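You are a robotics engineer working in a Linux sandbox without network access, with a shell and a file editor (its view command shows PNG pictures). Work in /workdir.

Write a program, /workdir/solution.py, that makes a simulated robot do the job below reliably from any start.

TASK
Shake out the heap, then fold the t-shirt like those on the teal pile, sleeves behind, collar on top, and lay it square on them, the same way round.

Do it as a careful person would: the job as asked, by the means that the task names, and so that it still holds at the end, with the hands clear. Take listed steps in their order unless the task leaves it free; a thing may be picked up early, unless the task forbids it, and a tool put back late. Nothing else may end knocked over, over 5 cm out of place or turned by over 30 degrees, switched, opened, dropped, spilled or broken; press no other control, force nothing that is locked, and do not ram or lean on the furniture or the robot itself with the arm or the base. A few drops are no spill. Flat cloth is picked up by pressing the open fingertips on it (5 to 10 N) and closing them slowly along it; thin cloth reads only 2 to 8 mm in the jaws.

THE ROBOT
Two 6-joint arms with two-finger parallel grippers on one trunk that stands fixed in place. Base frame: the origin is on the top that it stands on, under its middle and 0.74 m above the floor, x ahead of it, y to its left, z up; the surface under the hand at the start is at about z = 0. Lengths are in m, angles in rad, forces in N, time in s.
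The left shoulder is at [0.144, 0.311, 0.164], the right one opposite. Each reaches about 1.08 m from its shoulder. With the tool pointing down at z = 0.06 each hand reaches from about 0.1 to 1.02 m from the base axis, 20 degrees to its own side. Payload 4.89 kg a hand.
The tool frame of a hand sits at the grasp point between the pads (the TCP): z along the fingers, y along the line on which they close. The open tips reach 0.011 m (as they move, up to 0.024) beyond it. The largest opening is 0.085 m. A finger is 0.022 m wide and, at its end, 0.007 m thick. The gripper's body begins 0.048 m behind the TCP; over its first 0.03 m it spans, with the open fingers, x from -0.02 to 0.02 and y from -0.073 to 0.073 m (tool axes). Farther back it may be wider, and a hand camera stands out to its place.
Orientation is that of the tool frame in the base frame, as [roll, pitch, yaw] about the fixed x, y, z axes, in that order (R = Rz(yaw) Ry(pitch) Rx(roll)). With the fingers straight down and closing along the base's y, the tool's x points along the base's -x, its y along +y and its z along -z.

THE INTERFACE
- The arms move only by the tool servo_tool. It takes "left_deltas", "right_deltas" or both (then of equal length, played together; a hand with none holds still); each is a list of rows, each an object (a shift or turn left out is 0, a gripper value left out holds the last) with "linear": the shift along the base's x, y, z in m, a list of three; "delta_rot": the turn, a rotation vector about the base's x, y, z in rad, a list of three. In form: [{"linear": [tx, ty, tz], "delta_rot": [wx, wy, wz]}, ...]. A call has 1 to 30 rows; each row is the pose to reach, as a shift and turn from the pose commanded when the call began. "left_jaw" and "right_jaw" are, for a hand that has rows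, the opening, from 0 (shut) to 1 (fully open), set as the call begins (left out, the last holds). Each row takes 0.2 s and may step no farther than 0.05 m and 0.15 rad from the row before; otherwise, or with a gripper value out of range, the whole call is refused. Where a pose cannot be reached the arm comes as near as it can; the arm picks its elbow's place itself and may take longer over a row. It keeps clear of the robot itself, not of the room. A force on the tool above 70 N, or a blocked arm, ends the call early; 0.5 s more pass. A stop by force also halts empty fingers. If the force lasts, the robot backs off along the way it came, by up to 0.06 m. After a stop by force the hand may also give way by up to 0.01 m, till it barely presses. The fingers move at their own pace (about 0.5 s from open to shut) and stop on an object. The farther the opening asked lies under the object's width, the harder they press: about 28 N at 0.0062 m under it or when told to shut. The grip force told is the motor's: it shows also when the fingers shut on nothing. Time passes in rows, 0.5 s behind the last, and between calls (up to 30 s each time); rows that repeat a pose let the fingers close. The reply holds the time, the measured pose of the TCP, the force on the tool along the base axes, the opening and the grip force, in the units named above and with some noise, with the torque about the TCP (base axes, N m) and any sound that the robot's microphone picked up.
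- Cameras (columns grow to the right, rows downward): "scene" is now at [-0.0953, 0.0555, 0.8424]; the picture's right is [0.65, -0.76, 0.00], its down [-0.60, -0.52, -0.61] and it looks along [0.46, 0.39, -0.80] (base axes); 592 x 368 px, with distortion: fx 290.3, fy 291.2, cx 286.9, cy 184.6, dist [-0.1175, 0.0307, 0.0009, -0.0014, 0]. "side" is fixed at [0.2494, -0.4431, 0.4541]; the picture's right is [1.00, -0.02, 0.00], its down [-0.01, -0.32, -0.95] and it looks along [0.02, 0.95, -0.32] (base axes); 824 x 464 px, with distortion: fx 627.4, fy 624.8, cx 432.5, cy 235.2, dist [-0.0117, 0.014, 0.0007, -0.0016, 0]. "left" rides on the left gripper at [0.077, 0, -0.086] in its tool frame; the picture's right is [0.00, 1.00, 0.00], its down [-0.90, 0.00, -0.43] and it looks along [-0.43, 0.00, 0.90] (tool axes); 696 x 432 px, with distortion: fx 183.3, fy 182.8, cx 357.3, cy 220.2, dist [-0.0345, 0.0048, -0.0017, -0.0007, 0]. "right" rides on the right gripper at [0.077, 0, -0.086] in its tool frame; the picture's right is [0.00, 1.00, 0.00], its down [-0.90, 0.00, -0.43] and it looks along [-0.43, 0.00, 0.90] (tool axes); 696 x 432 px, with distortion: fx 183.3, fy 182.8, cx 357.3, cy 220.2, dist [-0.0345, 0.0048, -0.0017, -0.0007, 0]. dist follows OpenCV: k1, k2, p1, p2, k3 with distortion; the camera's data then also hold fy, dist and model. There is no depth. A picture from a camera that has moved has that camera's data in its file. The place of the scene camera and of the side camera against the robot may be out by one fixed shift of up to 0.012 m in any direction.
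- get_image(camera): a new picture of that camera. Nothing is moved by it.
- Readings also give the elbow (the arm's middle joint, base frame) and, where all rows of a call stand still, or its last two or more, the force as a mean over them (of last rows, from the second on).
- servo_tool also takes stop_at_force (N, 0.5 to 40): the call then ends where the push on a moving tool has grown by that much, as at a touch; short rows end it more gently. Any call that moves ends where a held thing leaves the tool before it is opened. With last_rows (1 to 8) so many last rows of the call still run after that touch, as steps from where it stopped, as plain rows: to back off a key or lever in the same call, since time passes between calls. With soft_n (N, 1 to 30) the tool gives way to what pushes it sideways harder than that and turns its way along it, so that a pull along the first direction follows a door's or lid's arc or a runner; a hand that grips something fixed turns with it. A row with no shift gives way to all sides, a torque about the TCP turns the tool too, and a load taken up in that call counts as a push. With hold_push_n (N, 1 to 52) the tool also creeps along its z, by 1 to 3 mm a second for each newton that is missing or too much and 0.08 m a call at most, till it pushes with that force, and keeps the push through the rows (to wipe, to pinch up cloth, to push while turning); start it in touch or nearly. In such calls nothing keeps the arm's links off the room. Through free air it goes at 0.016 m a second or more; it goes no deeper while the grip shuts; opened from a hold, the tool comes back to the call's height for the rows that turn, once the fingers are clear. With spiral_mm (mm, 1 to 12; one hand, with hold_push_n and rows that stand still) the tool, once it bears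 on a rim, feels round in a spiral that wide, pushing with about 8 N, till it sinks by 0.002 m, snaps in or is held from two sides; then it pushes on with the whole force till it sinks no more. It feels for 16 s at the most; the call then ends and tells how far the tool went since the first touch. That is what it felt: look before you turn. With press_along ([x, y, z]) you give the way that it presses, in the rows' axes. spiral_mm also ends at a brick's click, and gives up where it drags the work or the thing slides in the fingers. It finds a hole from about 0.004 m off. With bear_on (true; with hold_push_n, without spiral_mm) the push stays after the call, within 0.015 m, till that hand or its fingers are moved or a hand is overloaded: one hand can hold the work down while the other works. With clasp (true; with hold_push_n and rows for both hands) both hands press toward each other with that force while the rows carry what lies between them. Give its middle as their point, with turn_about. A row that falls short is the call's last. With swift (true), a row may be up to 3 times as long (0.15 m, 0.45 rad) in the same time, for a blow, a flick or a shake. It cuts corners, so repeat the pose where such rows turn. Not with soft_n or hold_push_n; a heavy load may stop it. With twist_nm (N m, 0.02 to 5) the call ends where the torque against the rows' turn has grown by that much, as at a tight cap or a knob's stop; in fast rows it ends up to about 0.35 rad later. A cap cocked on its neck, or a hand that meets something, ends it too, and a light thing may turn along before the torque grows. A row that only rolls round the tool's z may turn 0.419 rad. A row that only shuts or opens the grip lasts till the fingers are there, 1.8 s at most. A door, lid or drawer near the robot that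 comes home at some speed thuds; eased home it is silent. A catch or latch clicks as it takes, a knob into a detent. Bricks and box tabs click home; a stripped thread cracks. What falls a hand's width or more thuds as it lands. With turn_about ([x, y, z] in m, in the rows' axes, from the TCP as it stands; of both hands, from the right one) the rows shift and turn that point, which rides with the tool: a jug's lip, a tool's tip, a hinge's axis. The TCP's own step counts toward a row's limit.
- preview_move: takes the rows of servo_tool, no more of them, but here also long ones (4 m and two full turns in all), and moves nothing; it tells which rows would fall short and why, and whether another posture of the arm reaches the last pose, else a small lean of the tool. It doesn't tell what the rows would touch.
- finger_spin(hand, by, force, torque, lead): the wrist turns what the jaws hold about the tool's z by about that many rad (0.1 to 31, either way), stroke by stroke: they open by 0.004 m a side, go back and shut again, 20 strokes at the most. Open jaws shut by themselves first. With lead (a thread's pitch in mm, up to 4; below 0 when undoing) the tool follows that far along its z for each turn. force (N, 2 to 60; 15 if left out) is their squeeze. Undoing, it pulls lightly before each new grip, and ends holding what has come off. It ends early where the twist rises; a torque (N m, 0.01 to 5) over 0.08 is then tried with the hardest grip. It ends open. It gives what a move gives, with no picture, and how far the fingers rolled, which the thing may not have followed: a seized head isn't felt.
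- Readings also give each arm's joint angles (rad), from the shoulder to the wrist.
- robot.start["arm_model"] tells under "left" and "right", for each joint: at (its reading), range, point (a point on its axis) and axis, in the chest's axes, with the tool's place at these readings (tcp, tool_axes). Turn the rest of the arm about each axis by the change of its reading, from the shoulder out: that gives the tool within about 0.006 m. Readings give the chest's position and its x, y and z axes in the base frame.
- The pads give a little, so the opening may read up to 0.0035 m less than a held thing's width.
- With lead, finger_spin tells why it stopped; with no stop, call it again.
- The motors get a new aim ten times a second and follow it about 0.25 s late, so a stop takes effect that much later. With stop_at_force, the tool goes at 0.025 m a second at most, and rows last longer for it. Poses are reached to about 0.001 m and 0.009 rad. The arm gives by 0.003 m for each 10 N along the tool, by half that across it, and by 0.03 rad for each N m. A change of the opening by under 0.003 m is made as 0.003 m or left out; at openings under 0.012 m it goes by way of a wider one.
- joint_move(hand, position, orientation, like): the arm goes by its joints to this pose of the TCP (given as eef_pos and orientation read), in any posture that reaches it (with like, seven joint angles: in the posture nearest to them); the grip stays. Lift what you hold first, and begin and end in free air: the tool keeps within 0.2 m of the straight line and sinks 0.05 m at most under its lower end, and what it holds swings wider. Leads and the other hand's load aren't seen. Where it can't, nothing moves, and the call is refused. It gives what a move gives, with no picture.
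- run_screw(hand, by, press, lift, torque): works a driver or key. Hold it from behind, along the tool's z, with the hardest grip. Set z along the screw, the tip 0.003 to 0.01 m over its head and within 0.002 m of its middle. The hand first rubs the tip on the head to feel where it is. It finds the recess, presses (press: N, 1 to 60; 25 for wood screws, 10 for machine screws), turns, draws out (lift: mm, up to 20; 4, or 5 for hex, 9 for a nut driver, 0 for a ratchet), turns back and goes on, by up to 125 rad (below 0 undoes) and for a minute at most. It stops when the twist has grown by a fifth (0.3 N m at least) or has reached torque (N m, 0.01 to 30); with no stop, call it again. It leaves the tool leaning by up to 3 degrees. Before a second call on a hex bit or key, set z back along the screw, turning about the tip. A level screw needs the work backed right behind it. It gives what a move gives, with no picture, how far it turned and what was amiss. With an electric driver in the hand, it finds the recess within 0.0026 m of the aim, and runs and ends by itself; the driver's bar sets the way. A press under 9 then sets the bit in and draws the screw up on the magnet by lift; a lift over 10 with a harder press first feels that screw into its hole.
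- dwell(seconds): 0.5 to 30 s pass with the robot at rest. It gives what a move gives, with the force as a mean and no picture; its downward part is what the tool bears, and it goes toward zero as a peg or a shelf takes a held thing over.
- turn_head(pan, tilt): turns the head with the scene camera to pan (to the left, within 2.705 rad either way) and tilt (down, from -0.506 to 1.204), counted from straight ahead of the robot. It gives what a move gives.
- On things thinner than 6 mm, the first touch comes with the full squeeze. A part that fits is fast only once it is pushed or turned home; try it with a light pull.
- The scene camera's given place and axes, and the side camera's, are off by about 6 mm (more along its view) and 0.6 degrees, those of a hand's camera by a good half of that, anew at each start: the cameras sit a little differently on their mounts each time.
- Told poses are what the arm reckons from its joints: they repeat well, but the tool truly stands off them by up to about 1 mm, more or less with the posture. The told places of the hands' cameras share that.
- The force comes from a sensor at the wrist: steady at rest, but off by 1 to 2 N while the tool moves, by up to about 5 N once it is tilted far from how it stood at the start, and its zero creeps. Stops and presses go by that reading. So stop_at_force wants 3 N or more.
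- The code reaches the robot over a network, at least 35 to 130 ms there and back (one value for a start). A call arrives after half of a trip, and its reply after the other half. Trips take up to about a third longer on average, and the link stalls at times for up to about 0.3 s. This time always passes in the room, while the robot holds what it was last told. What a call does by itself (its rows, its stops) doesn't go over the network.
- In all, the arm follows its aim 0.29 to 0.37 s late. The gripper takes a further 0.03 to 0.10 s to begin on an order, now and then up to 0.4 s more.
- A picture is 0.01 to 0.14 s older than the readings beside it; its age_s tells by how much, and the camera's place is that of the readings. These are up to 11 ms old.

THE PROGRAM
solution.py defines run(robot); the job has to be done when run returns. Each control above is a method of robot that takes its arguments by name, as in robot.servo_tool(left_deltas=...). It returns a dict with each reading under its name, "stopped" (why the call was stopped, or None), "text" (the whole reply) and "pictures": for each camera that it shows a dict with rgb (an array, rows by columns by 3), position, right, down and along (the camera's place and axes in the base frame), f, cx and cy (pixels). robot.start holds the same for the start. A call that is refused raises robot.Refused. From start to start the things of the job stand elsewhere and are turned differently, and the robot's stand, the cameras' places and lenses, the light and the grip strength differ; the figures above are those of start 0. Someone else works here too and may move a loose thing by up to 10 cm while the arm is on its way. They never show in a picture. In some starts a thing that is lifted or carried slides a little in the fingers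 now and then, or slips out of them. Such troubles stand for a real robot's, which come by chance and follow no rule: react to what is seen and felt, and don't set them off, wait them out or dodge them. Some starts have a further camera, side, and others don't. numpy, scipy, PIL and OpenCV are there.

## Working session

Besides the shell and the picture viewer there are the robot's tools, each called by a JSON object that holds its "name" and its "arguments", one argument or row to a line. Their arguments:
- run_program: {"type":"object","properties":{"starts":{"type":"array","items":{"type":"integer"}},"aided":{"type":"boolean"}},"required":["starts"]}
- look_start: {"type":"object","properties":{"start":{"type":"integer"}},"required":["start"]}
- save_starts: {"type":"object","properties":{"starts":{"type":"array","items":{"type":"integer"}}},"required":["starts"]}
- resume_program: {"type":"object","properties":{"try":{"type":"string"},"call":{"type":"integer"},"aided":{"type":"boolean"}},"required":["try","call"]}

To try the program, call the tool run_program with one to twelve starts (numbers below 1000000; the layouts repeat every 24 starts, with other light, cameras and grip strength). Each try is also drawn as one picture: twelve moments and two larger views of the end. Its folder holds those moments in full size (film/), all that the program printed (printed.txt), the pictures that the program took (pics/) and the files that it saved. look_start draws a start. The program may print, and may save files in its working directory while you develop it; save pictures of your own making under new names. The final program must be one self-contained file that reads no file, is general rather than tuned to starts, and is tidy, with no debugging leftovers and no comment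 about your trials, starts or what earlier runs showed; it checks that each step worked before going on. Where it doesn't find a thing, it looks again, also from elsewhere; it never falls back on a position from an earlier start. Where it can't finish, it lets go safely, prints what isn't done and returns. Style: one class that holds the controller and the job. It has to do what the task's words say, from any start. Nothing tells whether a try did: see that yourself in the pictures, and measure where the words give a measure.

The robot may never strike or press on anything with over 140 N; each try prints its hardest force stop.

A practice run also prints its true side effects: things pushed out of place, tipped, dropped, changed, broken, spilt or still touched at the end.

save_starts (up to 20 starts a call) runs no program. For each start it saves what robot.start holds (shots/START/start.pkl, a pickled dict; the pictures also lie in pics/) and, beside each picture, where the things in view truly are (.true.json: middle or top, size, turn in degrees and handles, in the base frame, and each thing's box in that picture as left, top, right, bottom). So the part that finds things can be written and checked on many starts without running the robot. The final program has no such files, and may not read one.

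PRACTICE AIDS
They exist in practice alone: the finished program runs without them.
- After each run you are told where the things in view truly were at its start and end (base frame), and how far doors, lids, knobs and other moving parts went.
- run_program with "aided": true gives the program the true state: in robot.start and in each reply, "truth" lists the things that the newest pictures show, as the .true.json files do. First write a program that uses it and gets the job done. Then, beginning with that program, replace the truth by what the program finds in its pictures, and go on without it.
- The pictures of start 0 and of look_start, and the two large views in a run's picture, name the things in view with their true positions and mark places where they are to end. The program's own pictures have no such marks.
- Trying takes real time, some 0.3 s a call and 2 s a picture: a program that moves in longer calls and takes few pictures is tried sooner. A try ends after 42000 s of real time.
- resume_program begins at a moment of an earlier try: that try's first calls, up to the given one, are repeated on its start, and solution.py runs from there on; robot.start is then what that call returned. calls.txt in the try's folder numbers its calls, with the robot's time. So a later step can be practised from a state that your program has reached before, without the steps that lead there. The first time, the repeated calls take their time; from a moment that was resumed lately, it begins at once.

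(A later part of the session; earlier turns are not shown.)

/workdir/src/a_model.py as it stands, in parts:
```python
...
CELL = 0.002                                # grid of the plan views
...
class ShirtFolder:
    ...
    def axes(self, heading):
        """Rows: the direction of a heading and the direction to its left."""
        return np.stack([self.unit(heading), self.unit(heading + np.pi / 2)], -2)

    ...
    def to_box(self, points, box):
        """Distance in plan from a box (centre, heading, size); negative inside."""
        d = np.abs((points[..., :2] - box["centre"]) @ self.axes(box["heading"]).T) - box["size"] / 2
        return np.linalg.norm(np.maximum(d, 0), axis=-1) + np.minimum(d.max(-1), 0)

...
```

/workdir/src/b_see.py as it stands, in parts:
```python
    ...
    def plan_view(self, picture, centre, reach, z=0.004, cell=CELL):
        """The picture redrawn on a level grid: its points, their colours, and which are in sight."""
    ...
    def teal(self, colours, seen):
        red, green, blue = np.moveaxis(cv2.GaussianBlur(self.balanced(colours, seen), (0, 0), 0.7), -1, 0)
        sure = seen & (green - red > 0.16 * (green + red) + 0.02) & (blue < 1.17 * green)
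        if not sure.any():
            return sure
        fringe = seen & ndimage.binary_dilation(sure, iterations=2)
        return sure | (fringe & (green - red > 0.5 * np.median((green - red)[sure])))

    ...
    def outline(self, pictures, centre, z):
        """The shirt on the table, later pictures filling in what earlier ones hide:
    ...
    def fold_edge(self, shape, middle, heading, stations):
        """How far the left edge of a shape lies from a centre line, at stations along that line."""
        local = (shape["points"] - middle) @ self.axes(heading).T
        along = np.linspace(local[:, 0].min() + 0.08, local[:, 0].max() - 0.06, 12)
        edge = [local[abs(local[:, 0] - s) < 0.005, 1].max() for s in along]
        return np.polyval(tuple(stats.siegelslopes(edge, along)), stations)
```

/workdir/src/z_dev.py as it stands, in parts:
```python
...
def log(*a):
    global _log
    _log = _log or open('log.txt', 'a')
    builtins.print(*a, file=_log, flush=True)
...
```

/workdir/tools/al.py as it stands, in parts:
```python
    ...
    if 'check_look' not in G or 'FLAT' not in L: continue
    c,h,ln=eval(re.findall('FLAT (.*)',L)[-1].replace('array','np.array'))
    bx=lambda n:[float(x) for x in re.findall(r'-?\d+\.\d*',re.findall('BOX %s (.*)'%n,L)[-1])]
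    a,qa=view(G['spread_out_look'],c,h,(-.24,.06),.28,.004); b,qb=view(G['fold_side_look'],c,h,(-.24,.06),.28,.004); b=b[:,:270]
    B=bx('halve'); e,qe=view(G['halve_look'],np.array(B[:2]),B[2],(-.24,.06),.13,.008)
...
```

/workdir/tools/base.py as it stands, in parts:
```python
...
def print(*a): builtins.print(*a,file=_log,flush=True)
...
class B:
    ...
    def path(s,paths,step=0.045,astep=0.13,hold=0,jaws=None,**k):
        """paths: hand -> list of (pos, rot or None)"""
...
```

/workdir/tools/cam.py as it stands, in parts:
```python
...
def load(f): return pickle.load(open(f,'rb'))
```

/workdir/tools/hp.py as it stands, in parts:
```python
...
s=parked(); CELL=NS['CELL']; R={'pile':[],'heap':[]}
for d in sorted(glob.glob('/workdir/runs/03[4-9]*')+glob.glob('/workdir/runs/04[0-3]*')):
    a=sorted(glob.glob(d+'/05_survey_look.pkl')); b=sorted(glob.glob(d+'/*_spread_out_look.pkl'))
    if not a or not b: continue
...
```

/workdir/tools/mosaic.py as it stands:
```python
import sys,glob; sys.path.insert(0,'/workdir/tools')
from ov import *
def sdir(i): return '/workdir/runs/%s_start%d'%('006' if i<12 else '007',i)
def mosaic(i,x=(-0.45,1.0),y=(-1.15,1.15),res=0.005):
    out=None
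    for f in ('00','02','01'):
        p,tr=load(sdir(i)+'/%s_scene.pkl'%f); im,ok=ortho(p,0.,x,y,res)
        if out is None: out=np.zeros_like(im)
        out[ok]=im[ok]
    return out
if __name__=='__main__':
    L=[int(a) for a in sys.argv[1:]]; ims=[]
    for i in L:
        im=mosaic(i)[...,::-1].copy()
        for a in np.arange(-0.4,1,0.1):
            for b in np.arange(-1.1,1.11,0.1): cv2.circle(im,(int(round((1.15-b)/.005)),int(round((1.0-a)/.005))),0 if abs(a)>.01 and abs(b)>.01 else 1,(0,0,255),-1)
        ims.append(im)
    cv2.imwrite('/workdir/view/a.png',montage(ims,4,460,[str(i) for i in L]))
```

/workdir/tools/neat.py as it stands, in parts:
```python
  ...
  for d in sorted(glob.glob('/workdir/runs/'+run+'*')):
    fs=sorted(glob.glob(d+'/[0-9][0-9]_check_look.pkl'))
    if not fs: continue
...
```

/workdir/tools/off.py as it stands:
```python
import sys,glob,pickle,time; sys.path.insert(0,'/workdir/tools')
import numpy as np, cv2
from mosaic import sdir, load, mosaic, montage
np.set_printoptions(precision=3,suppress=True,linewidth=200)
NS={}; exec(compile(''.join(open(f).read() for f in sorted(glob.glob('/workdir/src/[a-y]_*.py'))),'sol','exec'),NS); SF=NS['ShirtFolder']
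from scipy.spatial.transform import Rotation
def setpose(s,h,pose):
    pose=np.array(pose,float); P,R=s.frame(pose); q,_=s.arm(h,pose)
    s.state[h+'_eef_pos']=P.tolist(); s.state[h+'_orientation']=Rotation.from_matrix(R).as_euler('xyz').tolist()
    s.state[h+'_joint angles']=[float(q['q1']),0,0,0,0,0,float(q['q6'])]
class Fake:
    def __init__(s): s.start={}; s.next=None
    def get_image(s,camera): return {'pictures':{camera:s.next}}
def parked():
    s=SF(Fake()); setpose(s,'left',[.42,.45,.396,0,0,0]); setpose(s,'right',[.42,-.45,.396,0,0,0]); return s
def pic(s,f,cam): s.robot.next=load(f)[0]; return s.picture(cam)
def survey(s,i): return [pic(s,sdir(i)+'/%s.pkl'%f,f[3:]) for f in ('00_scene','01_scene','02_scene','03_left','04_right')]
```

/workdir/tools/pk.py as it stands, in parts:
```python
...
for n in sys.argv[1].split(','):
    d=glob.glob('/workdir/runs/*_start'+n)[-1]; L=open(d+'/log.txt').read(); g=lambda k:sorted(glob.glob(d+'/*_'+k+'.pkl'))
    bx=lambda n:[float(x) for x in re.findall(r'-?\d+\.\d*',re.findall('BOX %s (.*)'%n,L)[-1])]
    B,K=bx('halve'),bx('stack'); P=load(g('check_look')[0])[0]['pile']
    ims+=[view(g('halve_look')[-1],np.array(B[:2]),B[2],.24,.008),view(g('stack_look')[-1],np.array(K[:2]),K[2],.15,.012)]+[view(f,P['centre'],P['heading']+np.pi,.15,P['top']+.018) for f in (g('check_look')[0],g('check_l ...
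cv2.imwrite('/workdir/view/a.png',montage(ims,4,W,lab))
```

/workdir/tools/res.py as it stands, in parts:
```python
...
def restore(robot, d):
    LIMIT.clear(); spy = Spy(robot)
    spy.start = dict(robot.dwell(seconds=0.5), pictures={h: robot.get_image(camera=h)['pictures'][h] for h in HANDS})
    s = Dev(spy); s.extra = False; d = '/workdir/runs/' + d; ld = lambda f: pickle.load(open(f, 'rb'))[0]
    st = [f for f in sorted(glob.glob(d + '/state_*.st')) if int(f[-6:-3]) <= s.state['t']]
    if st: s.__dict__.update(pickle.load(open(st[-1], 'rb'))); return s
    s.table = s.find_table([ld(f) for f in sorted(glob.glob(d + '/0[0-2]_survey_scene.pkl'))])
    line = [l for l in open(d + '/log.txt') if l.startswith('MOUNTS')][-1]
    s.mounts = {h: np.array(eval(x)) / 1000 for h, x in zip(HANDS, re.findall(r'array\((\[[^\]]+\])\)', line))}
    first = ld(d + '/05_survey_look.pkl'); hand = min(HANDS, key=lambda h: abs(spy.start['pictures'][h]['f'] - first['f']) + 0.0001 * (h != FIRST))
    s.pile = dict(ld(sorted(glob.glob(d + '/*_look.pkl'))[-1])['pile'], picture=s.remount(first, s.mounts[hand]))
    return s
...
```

View /workdir/view/a.png

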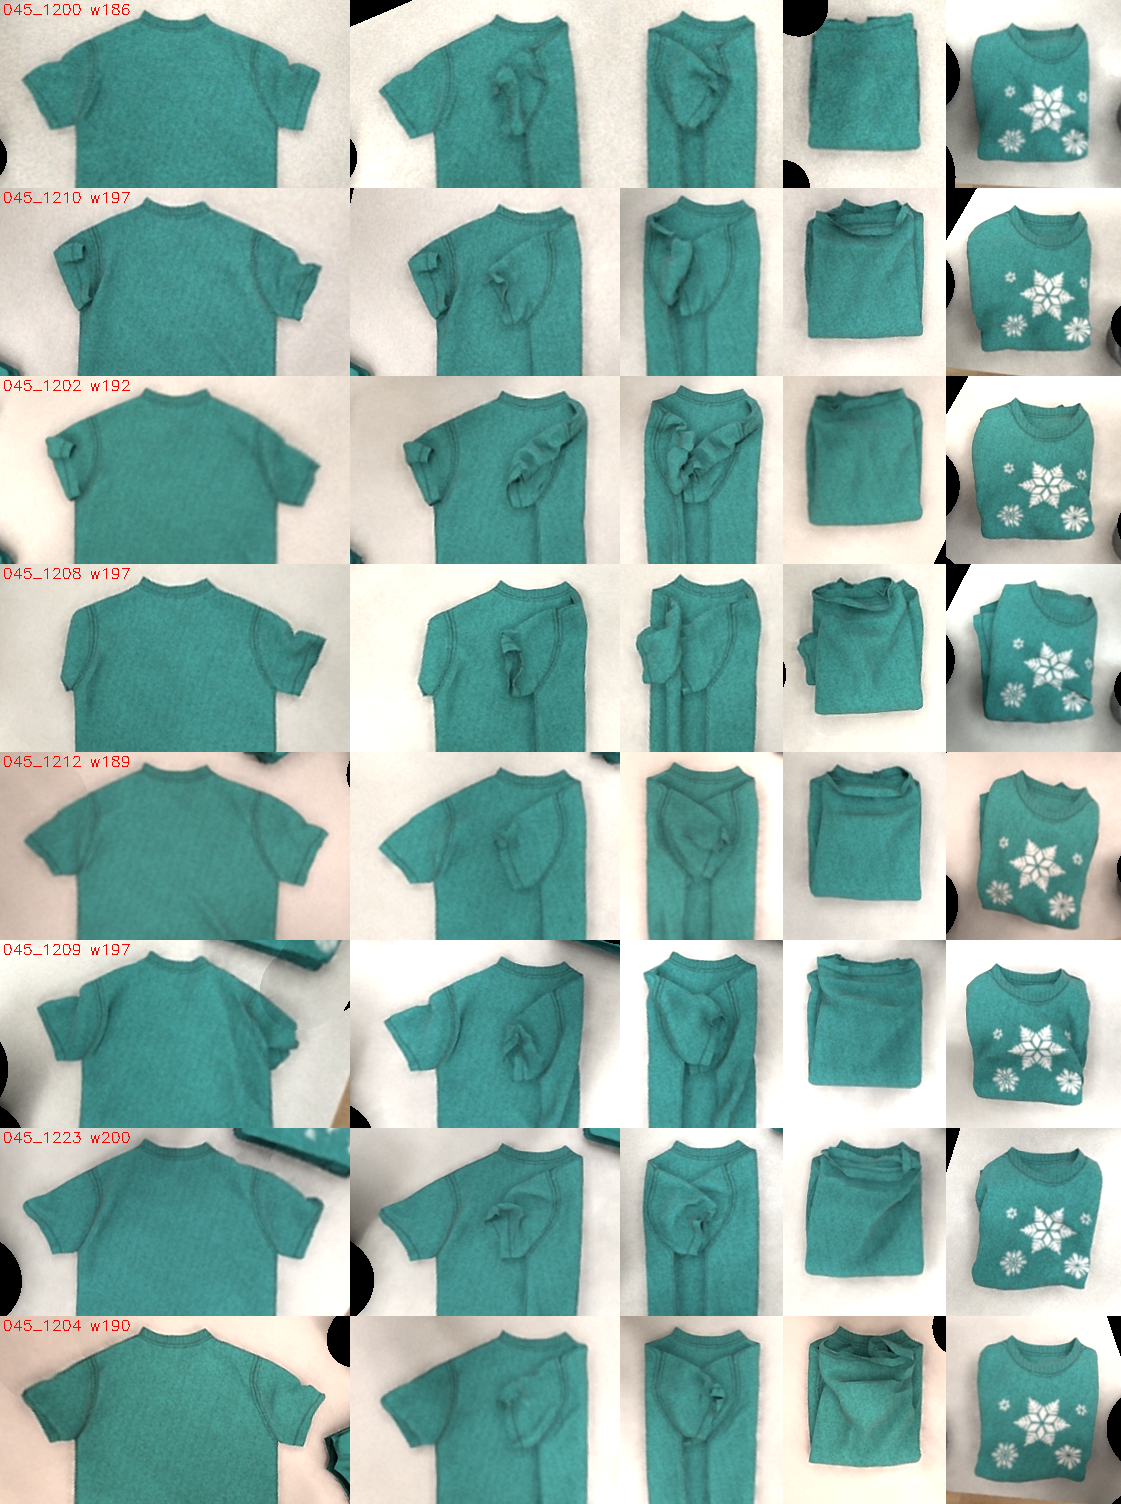

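```bash
cd /workdir && cat > tools/ff.py <<'E'
"""first/second fold: edge against the plan"""
from off import *
import os,re
from scipy import ndimage,stats
s=parked(); CELL=NS['CELL']
def groups(d):
    fs=sorted(glob.glob(d+'/*.pkl'),key=lambda f:int(os.path.basename(f).split('_')[0])); G={}; prev=None
    for f in fs:
        k=os.path.basename(f).split('_',1)[1][:-4]
        if k!=prev: G[k]=[]
        G[k].append(f); prev=k
    return G
out={}
for run in sys.argv[1].split(','):
  for d in sorted(glob.glob('/workdir/runs/'+run+'*')):
    G=groups(d); L=open(d+'/log.txt').read()
    if 'check_look' not in G or 'FLAT' not in L: continue
    s.__dict__.update(pickle.load(open(sorted(glob.glob(d+'/state_*.st'))[-1],'rb')))
    c,h,ln=eval(re.findall('FLAT (.*)',L)[-1].replace('array','np.array'))
    P=lambda k:[load(f)[0] for f in G[k]]
    S={'flat':s.outline(P('spread_out_look'),c,.004),'one':s.outline(P('fold_side_look'),c,.004),'strip':s.outline(P('halve_look'),c,.008),'packet':s.outline(P('stack_look')[1:],c,.012)}
    dr=[np.array(re.findall(r'DRIFT %d \[(.*?)\]'%k,L)[-1].split(),float) for k in (1,-1)]
    marks=[[q for p in P(k) for j,q in p.get('marks',[])] for k in ('spread_out_look','fold_side_look')]
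    out[os.path.basename(d).replace('start','')]=dict(S=S,c=c,h=h,ln=ln,dr=dr,marks=marks,pile=s.pile,top=P('check_look')[-1])
pickle.dump(out,open('/tmp/ff.pkl','wb'))
E
tools/py tools/ff.py 041,042,043,045; cat > tools/ff2.py <<'E'
from off import *
s=parked(); D=pickle.load(open('/tmp/ff.pkl','rb')); R=[]
for n,d in D.items():
    c,h=d['c'],d['h']; loc={k:(v['points']-c)@s.axes(h).T for k,v in d['S'].items()}
    edge=lambda q,x,sg:sg*(sg*q[abs(q[:,0]-x)<0.01,1]).max()
    slid=[edge(loc['one'],x,-1)-edge(loc['flat'],x,-1) for x in (-0.1,0.0,0.17)]
    e=s.fold_edge(d['S']['one'],c,h,np.array([-0.1,0.19]))
    m=(np.array(d['marks'][0])-c)@s.axes(h).T; m=m[np.argsort(m[:,0])[:2]]
    e2=[edge(loc['strip'],x,sg) for x in (-0.1,0.17) for sg in (1,-1)]
    r=1000*np.r_[d['pile']['size'][1],edge(loc['flat'],0,1),edge(loc['flat'],0,-1),m[:,1].max(),m[:,1].mean(),d['dr'][0],slid,e,e[0]-slid[0],e[1]-slid[2],e2[0]-e2[1],e2[2]-e2[3]]
    print(n,'pw %.0f body %.0f %.0f pinch %.0f line %.0f drift %3.0f %3.0f slid %3.0f %3.0f %3.0f edge %3.0f %3.0f own %3.0f %3.0f width %.0f %.0f'%tuple(r)); R.append(r)
R=np.array(R); print(R[:-12].mean(0)); print(R[-12:].mean(0)); print(R.std(0))
E
tools/py tools/ff2.py
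```

```text
041_1152 pw 178 body 160 -153 pinch 207 line 112 drift  10  22 slid  -2  13  20 edge 100  95 own 102  75 width 176 157
041_1153 pw 179 body 159 -158 pinch 209 line 114 drift  15  22 slid   6  16  20 edge 105 103 own  99  83 width 173 158
041_1155 pw 178 body 159 -156 pinch 188 line 112 drift   7  18 slid   0  13  22 edge 105 100 own 105  78 width 177 151
041_1156 pw 178 body 155 -158 pinch 184 line 113 drift  18  23 slid  17  20  19 edge 108 102 own  91  83 width 177 155
041_1158 pw 179 body 160 -157 pinch 211 line 113 drift  18  21 slid   2  17  23 edge 108 110 own 106  87 width 171 156
041_1160 pw 177 body 156 -158 pinch 179 line 112 drift  16  24 slid   9  15  24 edge  98  98 own  89  75 width 176 159
041_1161 pw 176 body 151 -155 pinch 160 line 112 drift  20  20 slid  10  16  15 edge 104  95 own  93  80 width 179 160
041_1162 pw 178 body 163 -154 pinch 212 line 113 drift  14  24 slid   3  15  21 edge 101 104 own  99  83 width 182 156
041_1166 pw 179 body 163 -155 pinch 209 line 112 drift  16  24 slid  13  16  21 edge 110 106 own  98  85 width 185 158
041_1169 pw 177 body 160 -157 pinch 204 line 112 drift  12  21 slid   2  10  18 edge 100  94 own  97  76 width 178 158
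041_1171 pw 177 body 160 -156 pinch 158 line 112 drift  20  25 slid  -1  21  25 edge 108 100 own 109  76 width 176 154
041_1172 pw 178 body 158 -158 pinch 189 line 113 drift   9  19 slid   8  12  19 edge 100  94 own  93  75 width 177 157
042_1154 pw 177 body 159 -161 pinch 219 line 110 drift  18  25 slid  16  19  26 edge 103 103 own  87  77 width 168 154
042_1157 pw 178 body 162 -152 pinch 192 line 111 drift   8  19 slid   2  12  20 edge 105  93 own 103  73 width 173 164
042_1159 pw 179 body 161 -156 pinch 190 line 111 drift  12  24 slid  11  16  25 edge 100  97 own  89  72 width 180 156
042_1163 pw 178 body 163 -155 pinch 219 line 111 drift  15  24 slid   5  15  23 edge 105 101 own 100  78 width 178 156
042_1164 pw 179 body 162 -155 pinch 205 line 111 drift  18  23 slid  13  19  24 edge 109  95 own  96  71 width 182 157
042_1165 pw 177 body 162 -159 pinch 218 line 110 drift  17  24 slid   4  19  23 edge 104 101 own  99  78 width 179 161
042_1168 pw 178 body 163 -156 pinch 222 line 111 drift  13  26 slid   3  14  22 edge 101 105 own  98  83 width 177 151
042_1170 pw 179 body 161 -154 pinch 210 line 112 drift  12  24 slid  11  14  24 edge 102 103 own  90  79 width 173 158
042_1173 pw 177 body 160 -159 pinch 184 line 110 drift  17  17 slid  12  16  17 edge 101  95 own  88  78 width 166 147
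042_1174 pw 178 body 159 -159 pinch 220 line 111 drift  16  17 slid  13  17  24 edge 103  96 own  90  71 width 175 154
042_1175 pw 178 body 163 -155 pinch 222 line 111 drift  17  15 slid  14  19  22 edge 105  91 own  90  70 width 162 152
043_1179 pw 177 body 162 -156 pinch 221 line 110 drift  17  16 slid  10  13  14 edge 105  99 own  95  84 width 177 161
043_1182 pw 178 body 161 -156 pinch 205 line 111 drift  15  22 slid   6  14  21 edge 103  99 own  97  77 width 178 154
043_1183 pw 178 body 160 -155 pinch 216 line 111 drift  17  25 slid  15  19  26 edge 100  99 own  86  74 width 166 150
043_1185 pw 177 body 161 -156 pinch 213 line 110 drift  13  10 slid   4  16  23 edge  94  86 own  90  63 width 173 159
043_1189 pw 177 body 163 -158 pinch 204 line 110 drift  17  18 slid   3  13  13 edge 105 101 own 103  88 width 171 149
043_1190 pw 179 body 161 -154 pinch 216 line 111 drift  16  24 slid  10  18  26 edge 105 101 own  95  75 width 176 163
043_1191 pw 178 body 159 -157 pinch 204 line 110 drift  13  18 slid   6  12  16 edge  97  90 own  91  74 width 176 155
043_1192 pw 178 body 162 -154 pinch 203 line 111 drift   9  12 slid   9  14  18 edge 101  95 own  91  77 width 178 154
043_1195 pw 177 body 162 -154 pinch 217 line 110 drift  16  25 slid   5  17  21 edge 103 104 own  97  82 width 173 157
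043_1197 pw 178 body 161 -157 pinch 221 line 111 drift  17  17 slid  14  15  16 edge 102  99 own  87  83 width 171 151
043_1199 pw 177 body 162 -154 pinch 191 line 110 drift  11   3 slid  11  19  24 edge 103  77 own  93  53 width 159 152
045_1200 pw 177 body 162 -157 pinch 211 line 108 drift  14  22 slid   8  13  23 edge  79  94 own  72  71 width 176 159
045_1201 pw 179 body 163 -155 pinch 222 line 108 drift  19  24 slid  11  16  23 edge 105  99 own  94  75 width 180 157
045_1202 pw 178 body 161 -160 pinch 206 line 107 drift  17  24 slid   7  16  21 edge  95  96 own  88  76 width 185 160
045_1204 pw 179 body 163 -159 pinch 216 line 109 drift  16  20 slid  13  17  22 edge 100  95 own  87  73 width 180 154
045_1205 pw 178 body 162 -156 pinch 214 line 108 drift  15  22 slid   0  15  22 edge  94 100 own  94  78 width 184 158
045_1208 pw 177 body 159 -160 pinch 217 line 107 drift  12  20 slid  12  15  20 edge  96  93 own  84  73 width 195 151
045_1209 pw 176 body 152 -150 pinch 175 line 107 drift   6   8 slid -13   9  19 edge  89  78 own 103  59 width 176 160
045_1210 pw 178 body 161 -153 pinch 208 line 107 drift   8  19 slid   3  13  19 edge  89  89 own  87  70 width 185 165
045_1211 pw 178 body 160 -155 pinch 210 line 108 drift  14  22 slid  11  15  20 edge  98  96 own  87  76 width 177 159
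045_1212 pw 178 body 163 -155 pinch 220 line 108 drift  13  22 slid   9  12  17 edge  96  96 own  88  79 width 178 156
045_1217 pw 177 body 158 -156 pinch 214 line 107 drift  17  25 slid   6  17  25 edge 100 102 own  94  78 width 176 154
045_1223 pw 179 body 161 -156 pinch 213 line 107 drift  10  -6 slid   7  16  19 edge  92  68 own  84  49 width 185 161
[ 177.823  160.507 -156.052  203.601  111.234   14.676   20.324    7.808   15.652   21.021  103.039   98.001   95.231   76.979  174.642  155.766]
[ 177.893  160.521 -156.041  210.487  107.453   13.417   18.5      6.082   14.505   20.874   94.571   92.259   88.489   71.385  181.339  158.033]
[ 0.859  2.594  2.276 15.782  1.876  3.49   6.122  5.634  2.648  3.159  5.731  7.561  6.866  7.645  6.16   3.906]
```

```bash
cd /workdir && cat > tools/ff3.py <<'E'
from off import *
s=parked(); D=pickle.load(open('/tmp/ff.pkl','rb')); R=[]
for n,d in D.items():
    c,h=d['c'],d['h']; loc={k:(v['points']-c)@s.axes(h).T for k,v in d['S'].items()}
    edge=lambda q,x,sg:sg*(sg*q[abs(q[:,0]-x)<0.01,1]).max()
    xs=np.linspace(0.0,0.16,9); sl=np.polyval(np.polyfit(xs,[edge(loc['one'],x,-1)-edge(loc['flat'],x,-1) for x in xs],1),[-0.1,0.19])
    e=s.fold_edge(d['S']['one'],c,h,np.array([-0.1,0.19])); e1=s.fold_edge(d['S']['strip'],c,h,np.array([-0.1,0.19])); e2=s.fold_edge(d['S']['strip'],c,h+np.pi,-np.array([-0.1,0.19]))
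    m=(np.array(d['marks'][0])-c)@s.axes(h).T; o=np.argsort(m[:,0]); line=np.array([m[o[:2],1].mean(),m[o[2:],1].mean()])
    m2=(np.array(d['marks'][1])-c)@s.axes(h).T
    r=1000*np.r_[m[o[:2],1].max(),d['dr'][0],sl,e-sl-line,-m2[:,1].min(),d['dr'][1],e-e1,e1+e2]
    print(n,'pinch %.0f drift %3.0f %3.0f slid %3.0f %3.0f own-line %3.0f %3.0f | pinch %.0f drift %3.0f %3.0f slid %3.0f %3.0f width %.0f %.0f'%tuple(r)); R.append(r)
R=np.array(R); print(R.mean(0)); print(R.std(0))
for g in (0,0.3,0.5,0.7,1): print(g,(R[:,5:7]-(1-g)*R[:,1:3]).std(0),(R[:-12,12:14]-(1-g)*R[:-12,8:10]).std(0))
print(np.corrcoef(R[:-12].T).round(2))
E
tools/py tools/ff3.py
```

```text
041_1152 pinch 207 drift  10  22 slid   9  21 own-line -21 -24 | pinch 202 drift  17  18 slid  13  16 width 175 165
041_1153 pinch 209 drift  15  22 slid  13  21 own-line -22 -16 | pinch 185 drift  20  21 slid  17  23 width 172 162
041_1155 pinch 188 drift   7  18 slid   8  24 own-line -15 -20 | pinch 178 drift  15  21 slid  17  19 width 177 151
041_1156 pinch 184 drift  18  23 slid  21  18 own-line -26 -13 | pinch 133 drift  18   7 slid  23   0 width 181 155
041_1158 pinch 211 drift  18  21 slid  13  24 own-line -19 -11 | pinch 162 drift  24  25 slid  19  26 width 170 160
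041_1160 pinch 179 drift  16  24 slid  12  24 own-line -25 -22 | pinch 209 drift  16  24 slid  14  24 width 175 164
041_1161 pinch 160 drift  20  20 slid  18  14 own-line -26 -15 | pinch 204 drift  18  17 slid  10  17 width 178 162
041_1162 pinch 212 drift  14  24 slid  12  22 own-line -23 -15 | pinch 197 drift  20  24 slid  14  23 width 181 160
041_1166 pinch 209 drift  16  24 slid  13  22 own-line -15 -13 | pinch 160 drift  20  20 slid  18  17 width 185 168
041_1169 pinch 204 drift  12  21 slid   5  19 own-line -17 -21 | pinch 209 drift  16  22 slid   8  16 width 177 160
041_1171 pinch 158 drift  20  25 slid  19  25 own-line -22 -21 | pinch 203 drift  20  22 slid  17  23 width 175 162
041_1172 pinch 189 drift   9  19 slid   8  20 own-line -21 -23 | pinch 208 drift  19  21 slid  12  20 width 179 163
042_1154 pinch 219 drift  18  25 slid  16  26 own-line -23 -18 | pinch 151 drift  19  23 slid  19  23 width 166 157
042_1157 pinch 192 drift   8  19 slid   5  21 own-line -10 -24 | pinch 149 drift  15  19 slid  18  18 width 179 171
042_1159 pinch 190 drift  12  24 slid  12  26 own-line -22 -24 | pinch 203 drift  17  22 slid  11  22 width 180 158
042_1163 pinch 219 drift  15  24 slid  12  24 own-line -17 -18 | pinch 209 drift  23  23 slid  20  22 width 176 157
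042_1164 pinch 205 drift  18  23 slid  16  25 own-line -19 -26 | pinch 201 drift  18  21 slid  14  22 width 181 157
042_1165 pinch 218 drift  17  24 slid  16  24 own-line -22 -17 | pinch 199 drift  22  20 slid  19  19 width 175 155
042_1168 pinch 222 drift  13  26 slid   8  24 own-line -18 -14 | pinch 203 drift  18  18 slid  16  18 width 173 154
042_1170 pinch 210 drift  12  24 slid   8  26 own-line -18 -19 | pinch 169 drift  19  21 slid  20  20 width 171 160
042_1173 pinch 184 drift  17  17 slid  13  19 own-line -23 -18 | pinch 163 drift  20  18 slid  24  14 width 166 153
042_1174 pinch 220 drift  16  17 slid  13  24 own-line -21 -24 | pinch 209 drift  20  16 slid  23  11 width 176 162
042_1175 pinch 222 drift  17  15 slid  18  22 own-line -25 -26 | pinch 195 drift   1   0 slid  -3  -1 width 162 153
043_1179 pinch 221 drift  17  16 slid  11  15 own-line -16 -11 | pinch 198 drift  20  22 slid  15  19 width 175 160
043_1182 pinch 205 drift  15  22 slid  11  22 own-line -19 -19 | pinch 213 drift  17  21 slid  14  24 width 177 153
043_1183 pinch 216 drift  17  25 slid  14  27 own-line -24 -22 | pinch 205 drift  13  18 slid  10  19 width 166 152
043_1185 pinch 213 drift  13  10 slid  12  24 own-line -28 -33 | pinch 196 drift  19  21 slid  16  17 width 173 164
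043_1189 pinch 204 drift  17  18 slid  13  14 own-line -18  -8 | pinch 205 drift  19  19 slid  13  15 width 171 159
043_1190 pinch 216 drift  16  24 slid  14  27 own-line -20 -22 | pinch 188 drift  15  22 slid  15  23 width 174 161
043_1191 pinch 204 drift  13  18 slid  10  17 own-line -23 -22 | pinch 207 drift  15  21 slid  11  17 width 174 158
043_1192 pinch 203 drift   9  12 slid  11  19 own-line -21 -19 | pinch 188 drift  16  22 slid  15  20 width 177 154
043_1195 pinch 217 drift  16  25 slid  14  23 own-line -22 -14 | pinch 203 drift  18  21 slid  16  16 width 171 164
043_1197 pinch 221 drift  17  17 slid  15  16 own-line -24 -13 | pinch 207 drift  22  21 slid  25  16 width 170 158
043_1199 pinch 191 drift  11   3 slid  15  26 own-line -22 -43 | pinch 199 drift  12  20 slid  -2  15 width 158 148
045_1200 pinch 211 drift  14  22 slid   8  25 own-line -37 -23 | pinch 209 drift  15  23 slid  13  21 width 176 163
045_1201 pinch 222 drift  19  24 slid  12  24 own-line -15 -18 | pinch 201 drift  18  22 slid  17  20 width 179 162
045_1202 pinch 206 drift  17  24 slid  14  21 own-line -25 -16 | pinch 173 drift  27  23 slid  22  19 width 185 161
045_1204 pinch 216 drift  16  20 slid  15  23 own-line -24 -20 | pinch 210 drift  21  25 slid  17  23 width 180 155
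045_1205 pinch 214 drift  15  22 slid  14  21 own-line -28 -13 | pinch 204 drift  19  20 slid   9  16 width 183 159
045_1208 pinch 217 drift  12  20 slid  11  22 own-line -22 -20 | pinch 141 drift  22  18 slid  25  17 width 182 151
045_1209 pinch 175 drift   6   8 slid   4  20 own-line -22 -33 | pinch 202 drift   8  16 slid   5  11 width 174 164
045_1210 pinch 208 drift   8  19 slid   9  20 own-line -27 -22 | pinch 167 drift  25  21 slid  19  17 width 187 165
045_1211 pinch 210 drift  14  22 slid  12  21 own-line -22 -17 | pinch 166 drift  18  23 slid  19  20 width 176 160
045_1212 pinch 220 drift  13  22 slid   9  18 own-line -20 -13 | pinch 211 drift  20  19 slid  11  17 width 178 160
045_1217 pinch 214 drift  17  25 slid  13  26 own-line -20 -15 | pinch 172 drift  20  20 slid  18  18 width 174 166
045_1223 pinch 213 drift  10  -6 slid  13  19 own-line -29 -43 | pinch 210 drift  19  12 slid  20  10 width 184 162
[205.397  14.348  19.848  12.243  21.786 -21.66  -20.03  190.753  18.109  19.848  15.333  17.849 175.532 159.299]
[15.782  3.49   6.122  3.564  3.318  4.344  7.056 21.058  4.171  4.329  5.798  5.184  5.859  4.815]
0 [5.82  5.045] [5.517 5.913]
0.3 [5.178 4.988] [5.249 5.235]
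0.5 [4.829 5.315] [5.212 4.948]
0.7 [4.562 5.884] [5.293 4.822]
1 [4.344 7.056] [5.621 4.957]
[[ 1.    0.    0.05 -0.16  0.17  0.15  0.15  0.09  0.02 -0.01  0.09 -0.04 -0.22 -0.09]
 [ 0.    1.    0.32  0.77 -0.07 -0.4   0.39  0.    0.22 -0.17  0.18 -0.09 -0.14 -0.03]
 [ 0.05  0.32  1.    0.02  0.27  0.13  0.54 -0.07  0.31  0.16  0.37  0.32  0.42  0.26]
 [-0.16  0.77  0.02  1.    0.02 -0.61  0.06 -0.11 -0.05 -0.42 -0.   -0.34 -0.22 -0.26]
 [ 0.17 -0.07  0.27  0.02  1.    0.02 -0.47 -0.06 -0.12  0.16 -0.05  0.3  -0.16 -0.11]
 [ 0.15 -0.4   0.13 -0.61  0.02  1.    0.19 -0.2   0.12  0.26  0.12  0.25  0.3   0.21]
 [ 0.15  0.39  0.54  0.06 -0.47  0.19  1.   -0.19  0.5   0.1   0.54  0.09  0.32  0.18]
 [ 0.09  0.   -0.07 -0.11 -0.06 -0.2  -0.19  1.   -0.08  0.19 -0.39  0.21 -0.04 -0.07]
 [ 0.02  0.22  0.31 -0.05 -0.12  0.12  0.5  -0.08  1.    0.62  0.77  0.49  0.38  0.31]
 [-0.01 -0.17  0.16 -0.42  0.16  0.26  0.1   0.19  0.62  1.    0.28  0.9   0.22  0.24]
 [ 0.09  0.18  0.37 -0.   -0.05  0.12  0.54 -0.39  0.77  0.28  1.    0.19  0.35  0.27]
 [-0.04 -0.09  0.32 -0.34  0.3   0.25  0.09  0.21  0.49  0.9   0.19  1.    0.21  0.18]
 [-0.22 -0.14  0.42 -0.22 -0.16  0.3   0.32 -0.04  0.38  0.22  0.35  0.21  1.    0.47]
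 [-0.09 -0.03  0.26 -0.26 -0.11  0.21  0.18 -0.07  0.31  0.24  0.27  0.18  0.47  1.  ]]
```

```bash
cd /workdir && cat > tools/ff4.py <<'E'
from off import *
from scipy import ndimage,optimize
s=parked(); D=pickle.load(open('/tmp/ff.pkl','rb')); CELL=0.002; C=[]
for n,d in D.items():
    c,h=d['c'],d['h']; loc={k:(v['points']-c)@s.axes(h).T for k,v in d['S'].items()}; s.pile=d['pile']
    edge=lambda q,x,sg:sg*(sg*q[abs(q[:,0]-x)<0.01,1]).max()
    xs=np.linspace(0.0,0.16,9); sl=np.polyval(np.polyfit(xs,[edge(loc['one'],x,-1)-edge(loc['flat'],x,-1) for x in xs],1),[-0.1,0.19])
    e=s.fold_edge(d['S']['one'],c,h,np.array([-0.1,0.19])); e1=s.fold_edge(d['S']['strip'],c,h,np.array([-0.1,0.19])); e2=s.fold_edge(d['S']['strip'],c,h+np.pi,-np.array([-0.1,0.19]))
    m=(np.array(d['marks'][0])-c)@s.axes(h).T; o=np.argsort(m[:,0]); line=np.array([m[o[:2],1].mean(),m[o[2:],1].mean()])
    fs=sorted(glob.glob('/workdir/runs/'+n.replace('_','_start')+'/*_fold_side_scene.pkl'))[-4:]
    for k,sign in enumerate((1,-1)):
        axes=s.axes(h)*[[1],[sign]]; depths,clear=[],True
        for f in fs[2*k:2*k+2]:
            grid,colours,seen=s.plan_view(load(f)[0],c,0.32); cloth=s.teal(colours,seen)
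            depths.append(ndimage.distance_transform_edt(cloth)-ndimage.distance_transform_edt(~cloth)-cloth+0.5); clear&=ndimage.binary_erosion(seen,iterations=10)
        local=(grid-c)@axes.T; rim=clear&(abs(depths[0])<1)&(abs(local+[0,0.05])<[0.25,0.13]).all(-1)&(s.to_box(grid,s.pile)>0.04)
        C.append(dict(n=n,k=k,axes=axes,depth=depths[1].astype('f4'),at=np.argwhere(rim),x=local[rim][:,0],slid=(sl,e-e1)[k],out=(e-sl-line,e1+e2)[k]-d['dr'][k]))
pickle.dump(C,open('/tmp/ff4.pkl','wb'))
E
tools/py tools/ff4.py; cat > tools/ff5.py <<'E'
from off import *
from scipy import ndimage,optimize
C=pickle.load(open('/tmp/ff4.pkl','rb')); CELL=0.002
def est(c,w,rep,prior):
    def misfit(x):
        shift=np.c_[[x[2]]*len(c['x']),np.polyval(prior,c['x'])/CELL+x[1]+x[0]*c['x']/0.2]@c['axes']
        return np.r_[ndimage.map_coordinates(c['depth'].astype(float),(c['at']+shift).T,order=1),np.tile(w*x,rep)]
    return np.polyval(optimize.least_squares(misfit,np.zeros(3),loss='soft_l1').x[:2]*CELL/[0.2,1]+prior,[-.1,.2])
for prior,w,rep in (((0,.017),(1.5,1,1),1),((.022,.016),(1.5,1,1),1),((.022,.016),(4,1,1),1),((.022,.016),(8,1,1),1),((.022,.016),(15,1,1),1),((.022,.016),(100,1,1),1),((.022,.016),(100,5,1),1),((.022,.016),(.4,.1,.1),100),((.022,.016),(.4,.3,.3),100),((.022,.016),(.6,.4,.4),100)):
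    E=np.array([est(c,np.array(w),rep,prior) for c in C]); S=np.array([c['slid'] for c in C]); O=np.array([c['out'] for c in C])
    print(prior,w,rep,'mean',1000*E[::2].mean(0).round(4),1000*E[1::2].mean(0).round(4),'err',*[1000*(E-S)[k::2].std(0).round(4) for k in (0,1)],'max %.0f'%(1000*abs(E-S).max()),'out',1000*(O+E)[::2].std(0).round(4),1000*(O+E)[1:-24:2].std(0).round(4))
E
tools/py tools/ff5.py
```

```text
(0, 0.017) (1.5, 1, 1) 1 mean [14.4 19.9] [18.2 19.8] err [2.4 5.9] [3.8 2.3] max 26 out [4.3 7. ] [5.6 4.9]
(0.022, 0.016) (1.5, 1, 1) 1 mean [14.1 20.7] [17.8 19.8] err [2.3 5.3] [3.7 2.3] max 26 out [4.3 6.7] [5.6 5. ]
(0.022, 0.016) (4, 1, 1) 1 mean [14.2 21.4] [17.6 20. ] err [2.2 3.4] [3.8 2.3] max 14 out [4.3 5.1] [5.5 5. ]
(0.022, 0.016) (8, 1, 1) 1 mean [14.3 21.6] [17.3 20.3] err [2.2 3.4] [4.  2.6] max 14 out [4.3 5.1] [5.5 5. ]
(0.022, 0.016) (15, 1, 1) 1 mean [14.4 21.7] [16.8 20.5] err [2.3 3.3] [4.3 2.9] max 15 out [4.3 4.9] [5.4 5.1]
(0.022, 0.016) (100, 1, 1) 1 mean [14.7 21.3] [15.7 21.5] err [2.4 3.7] [4.9 3.1] max 17 out [4.4 5.2] [5.2 5.2]
(0.022, 0.016) (100, 5, 1) 1 mean [14.8 21.4] [15.7 21.4] err [2.3 3.7] [4.9 3.1] max 17 out [4.3 5.4] [5.2 5.2]
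(0.022, 0.016) (0.4, 0.1, 0.1) 100 mean [14.3 21.6] [16.8 20.5] err [2.2 3.1] [4.4 2.9] max 14 out [4.3 4.8] [5.3 5.1]
(0.022, 0.016) (0.4, 0.3, 0.3) 100 mean [14.5 21.6] [16.6 20.4] err [2.1 2.8] [4.4 2.8] max 13 out [4.4 4.8] [5.4 5.2]
(0.022, 0.016) (0.6, 0.4, 0.4) 100 mean [14.5 21.6] [16.1 20.6] err [2.2 2.8] [4.6 2.9] max 13 out [4.5 4.8] [5.4 5.3]
```

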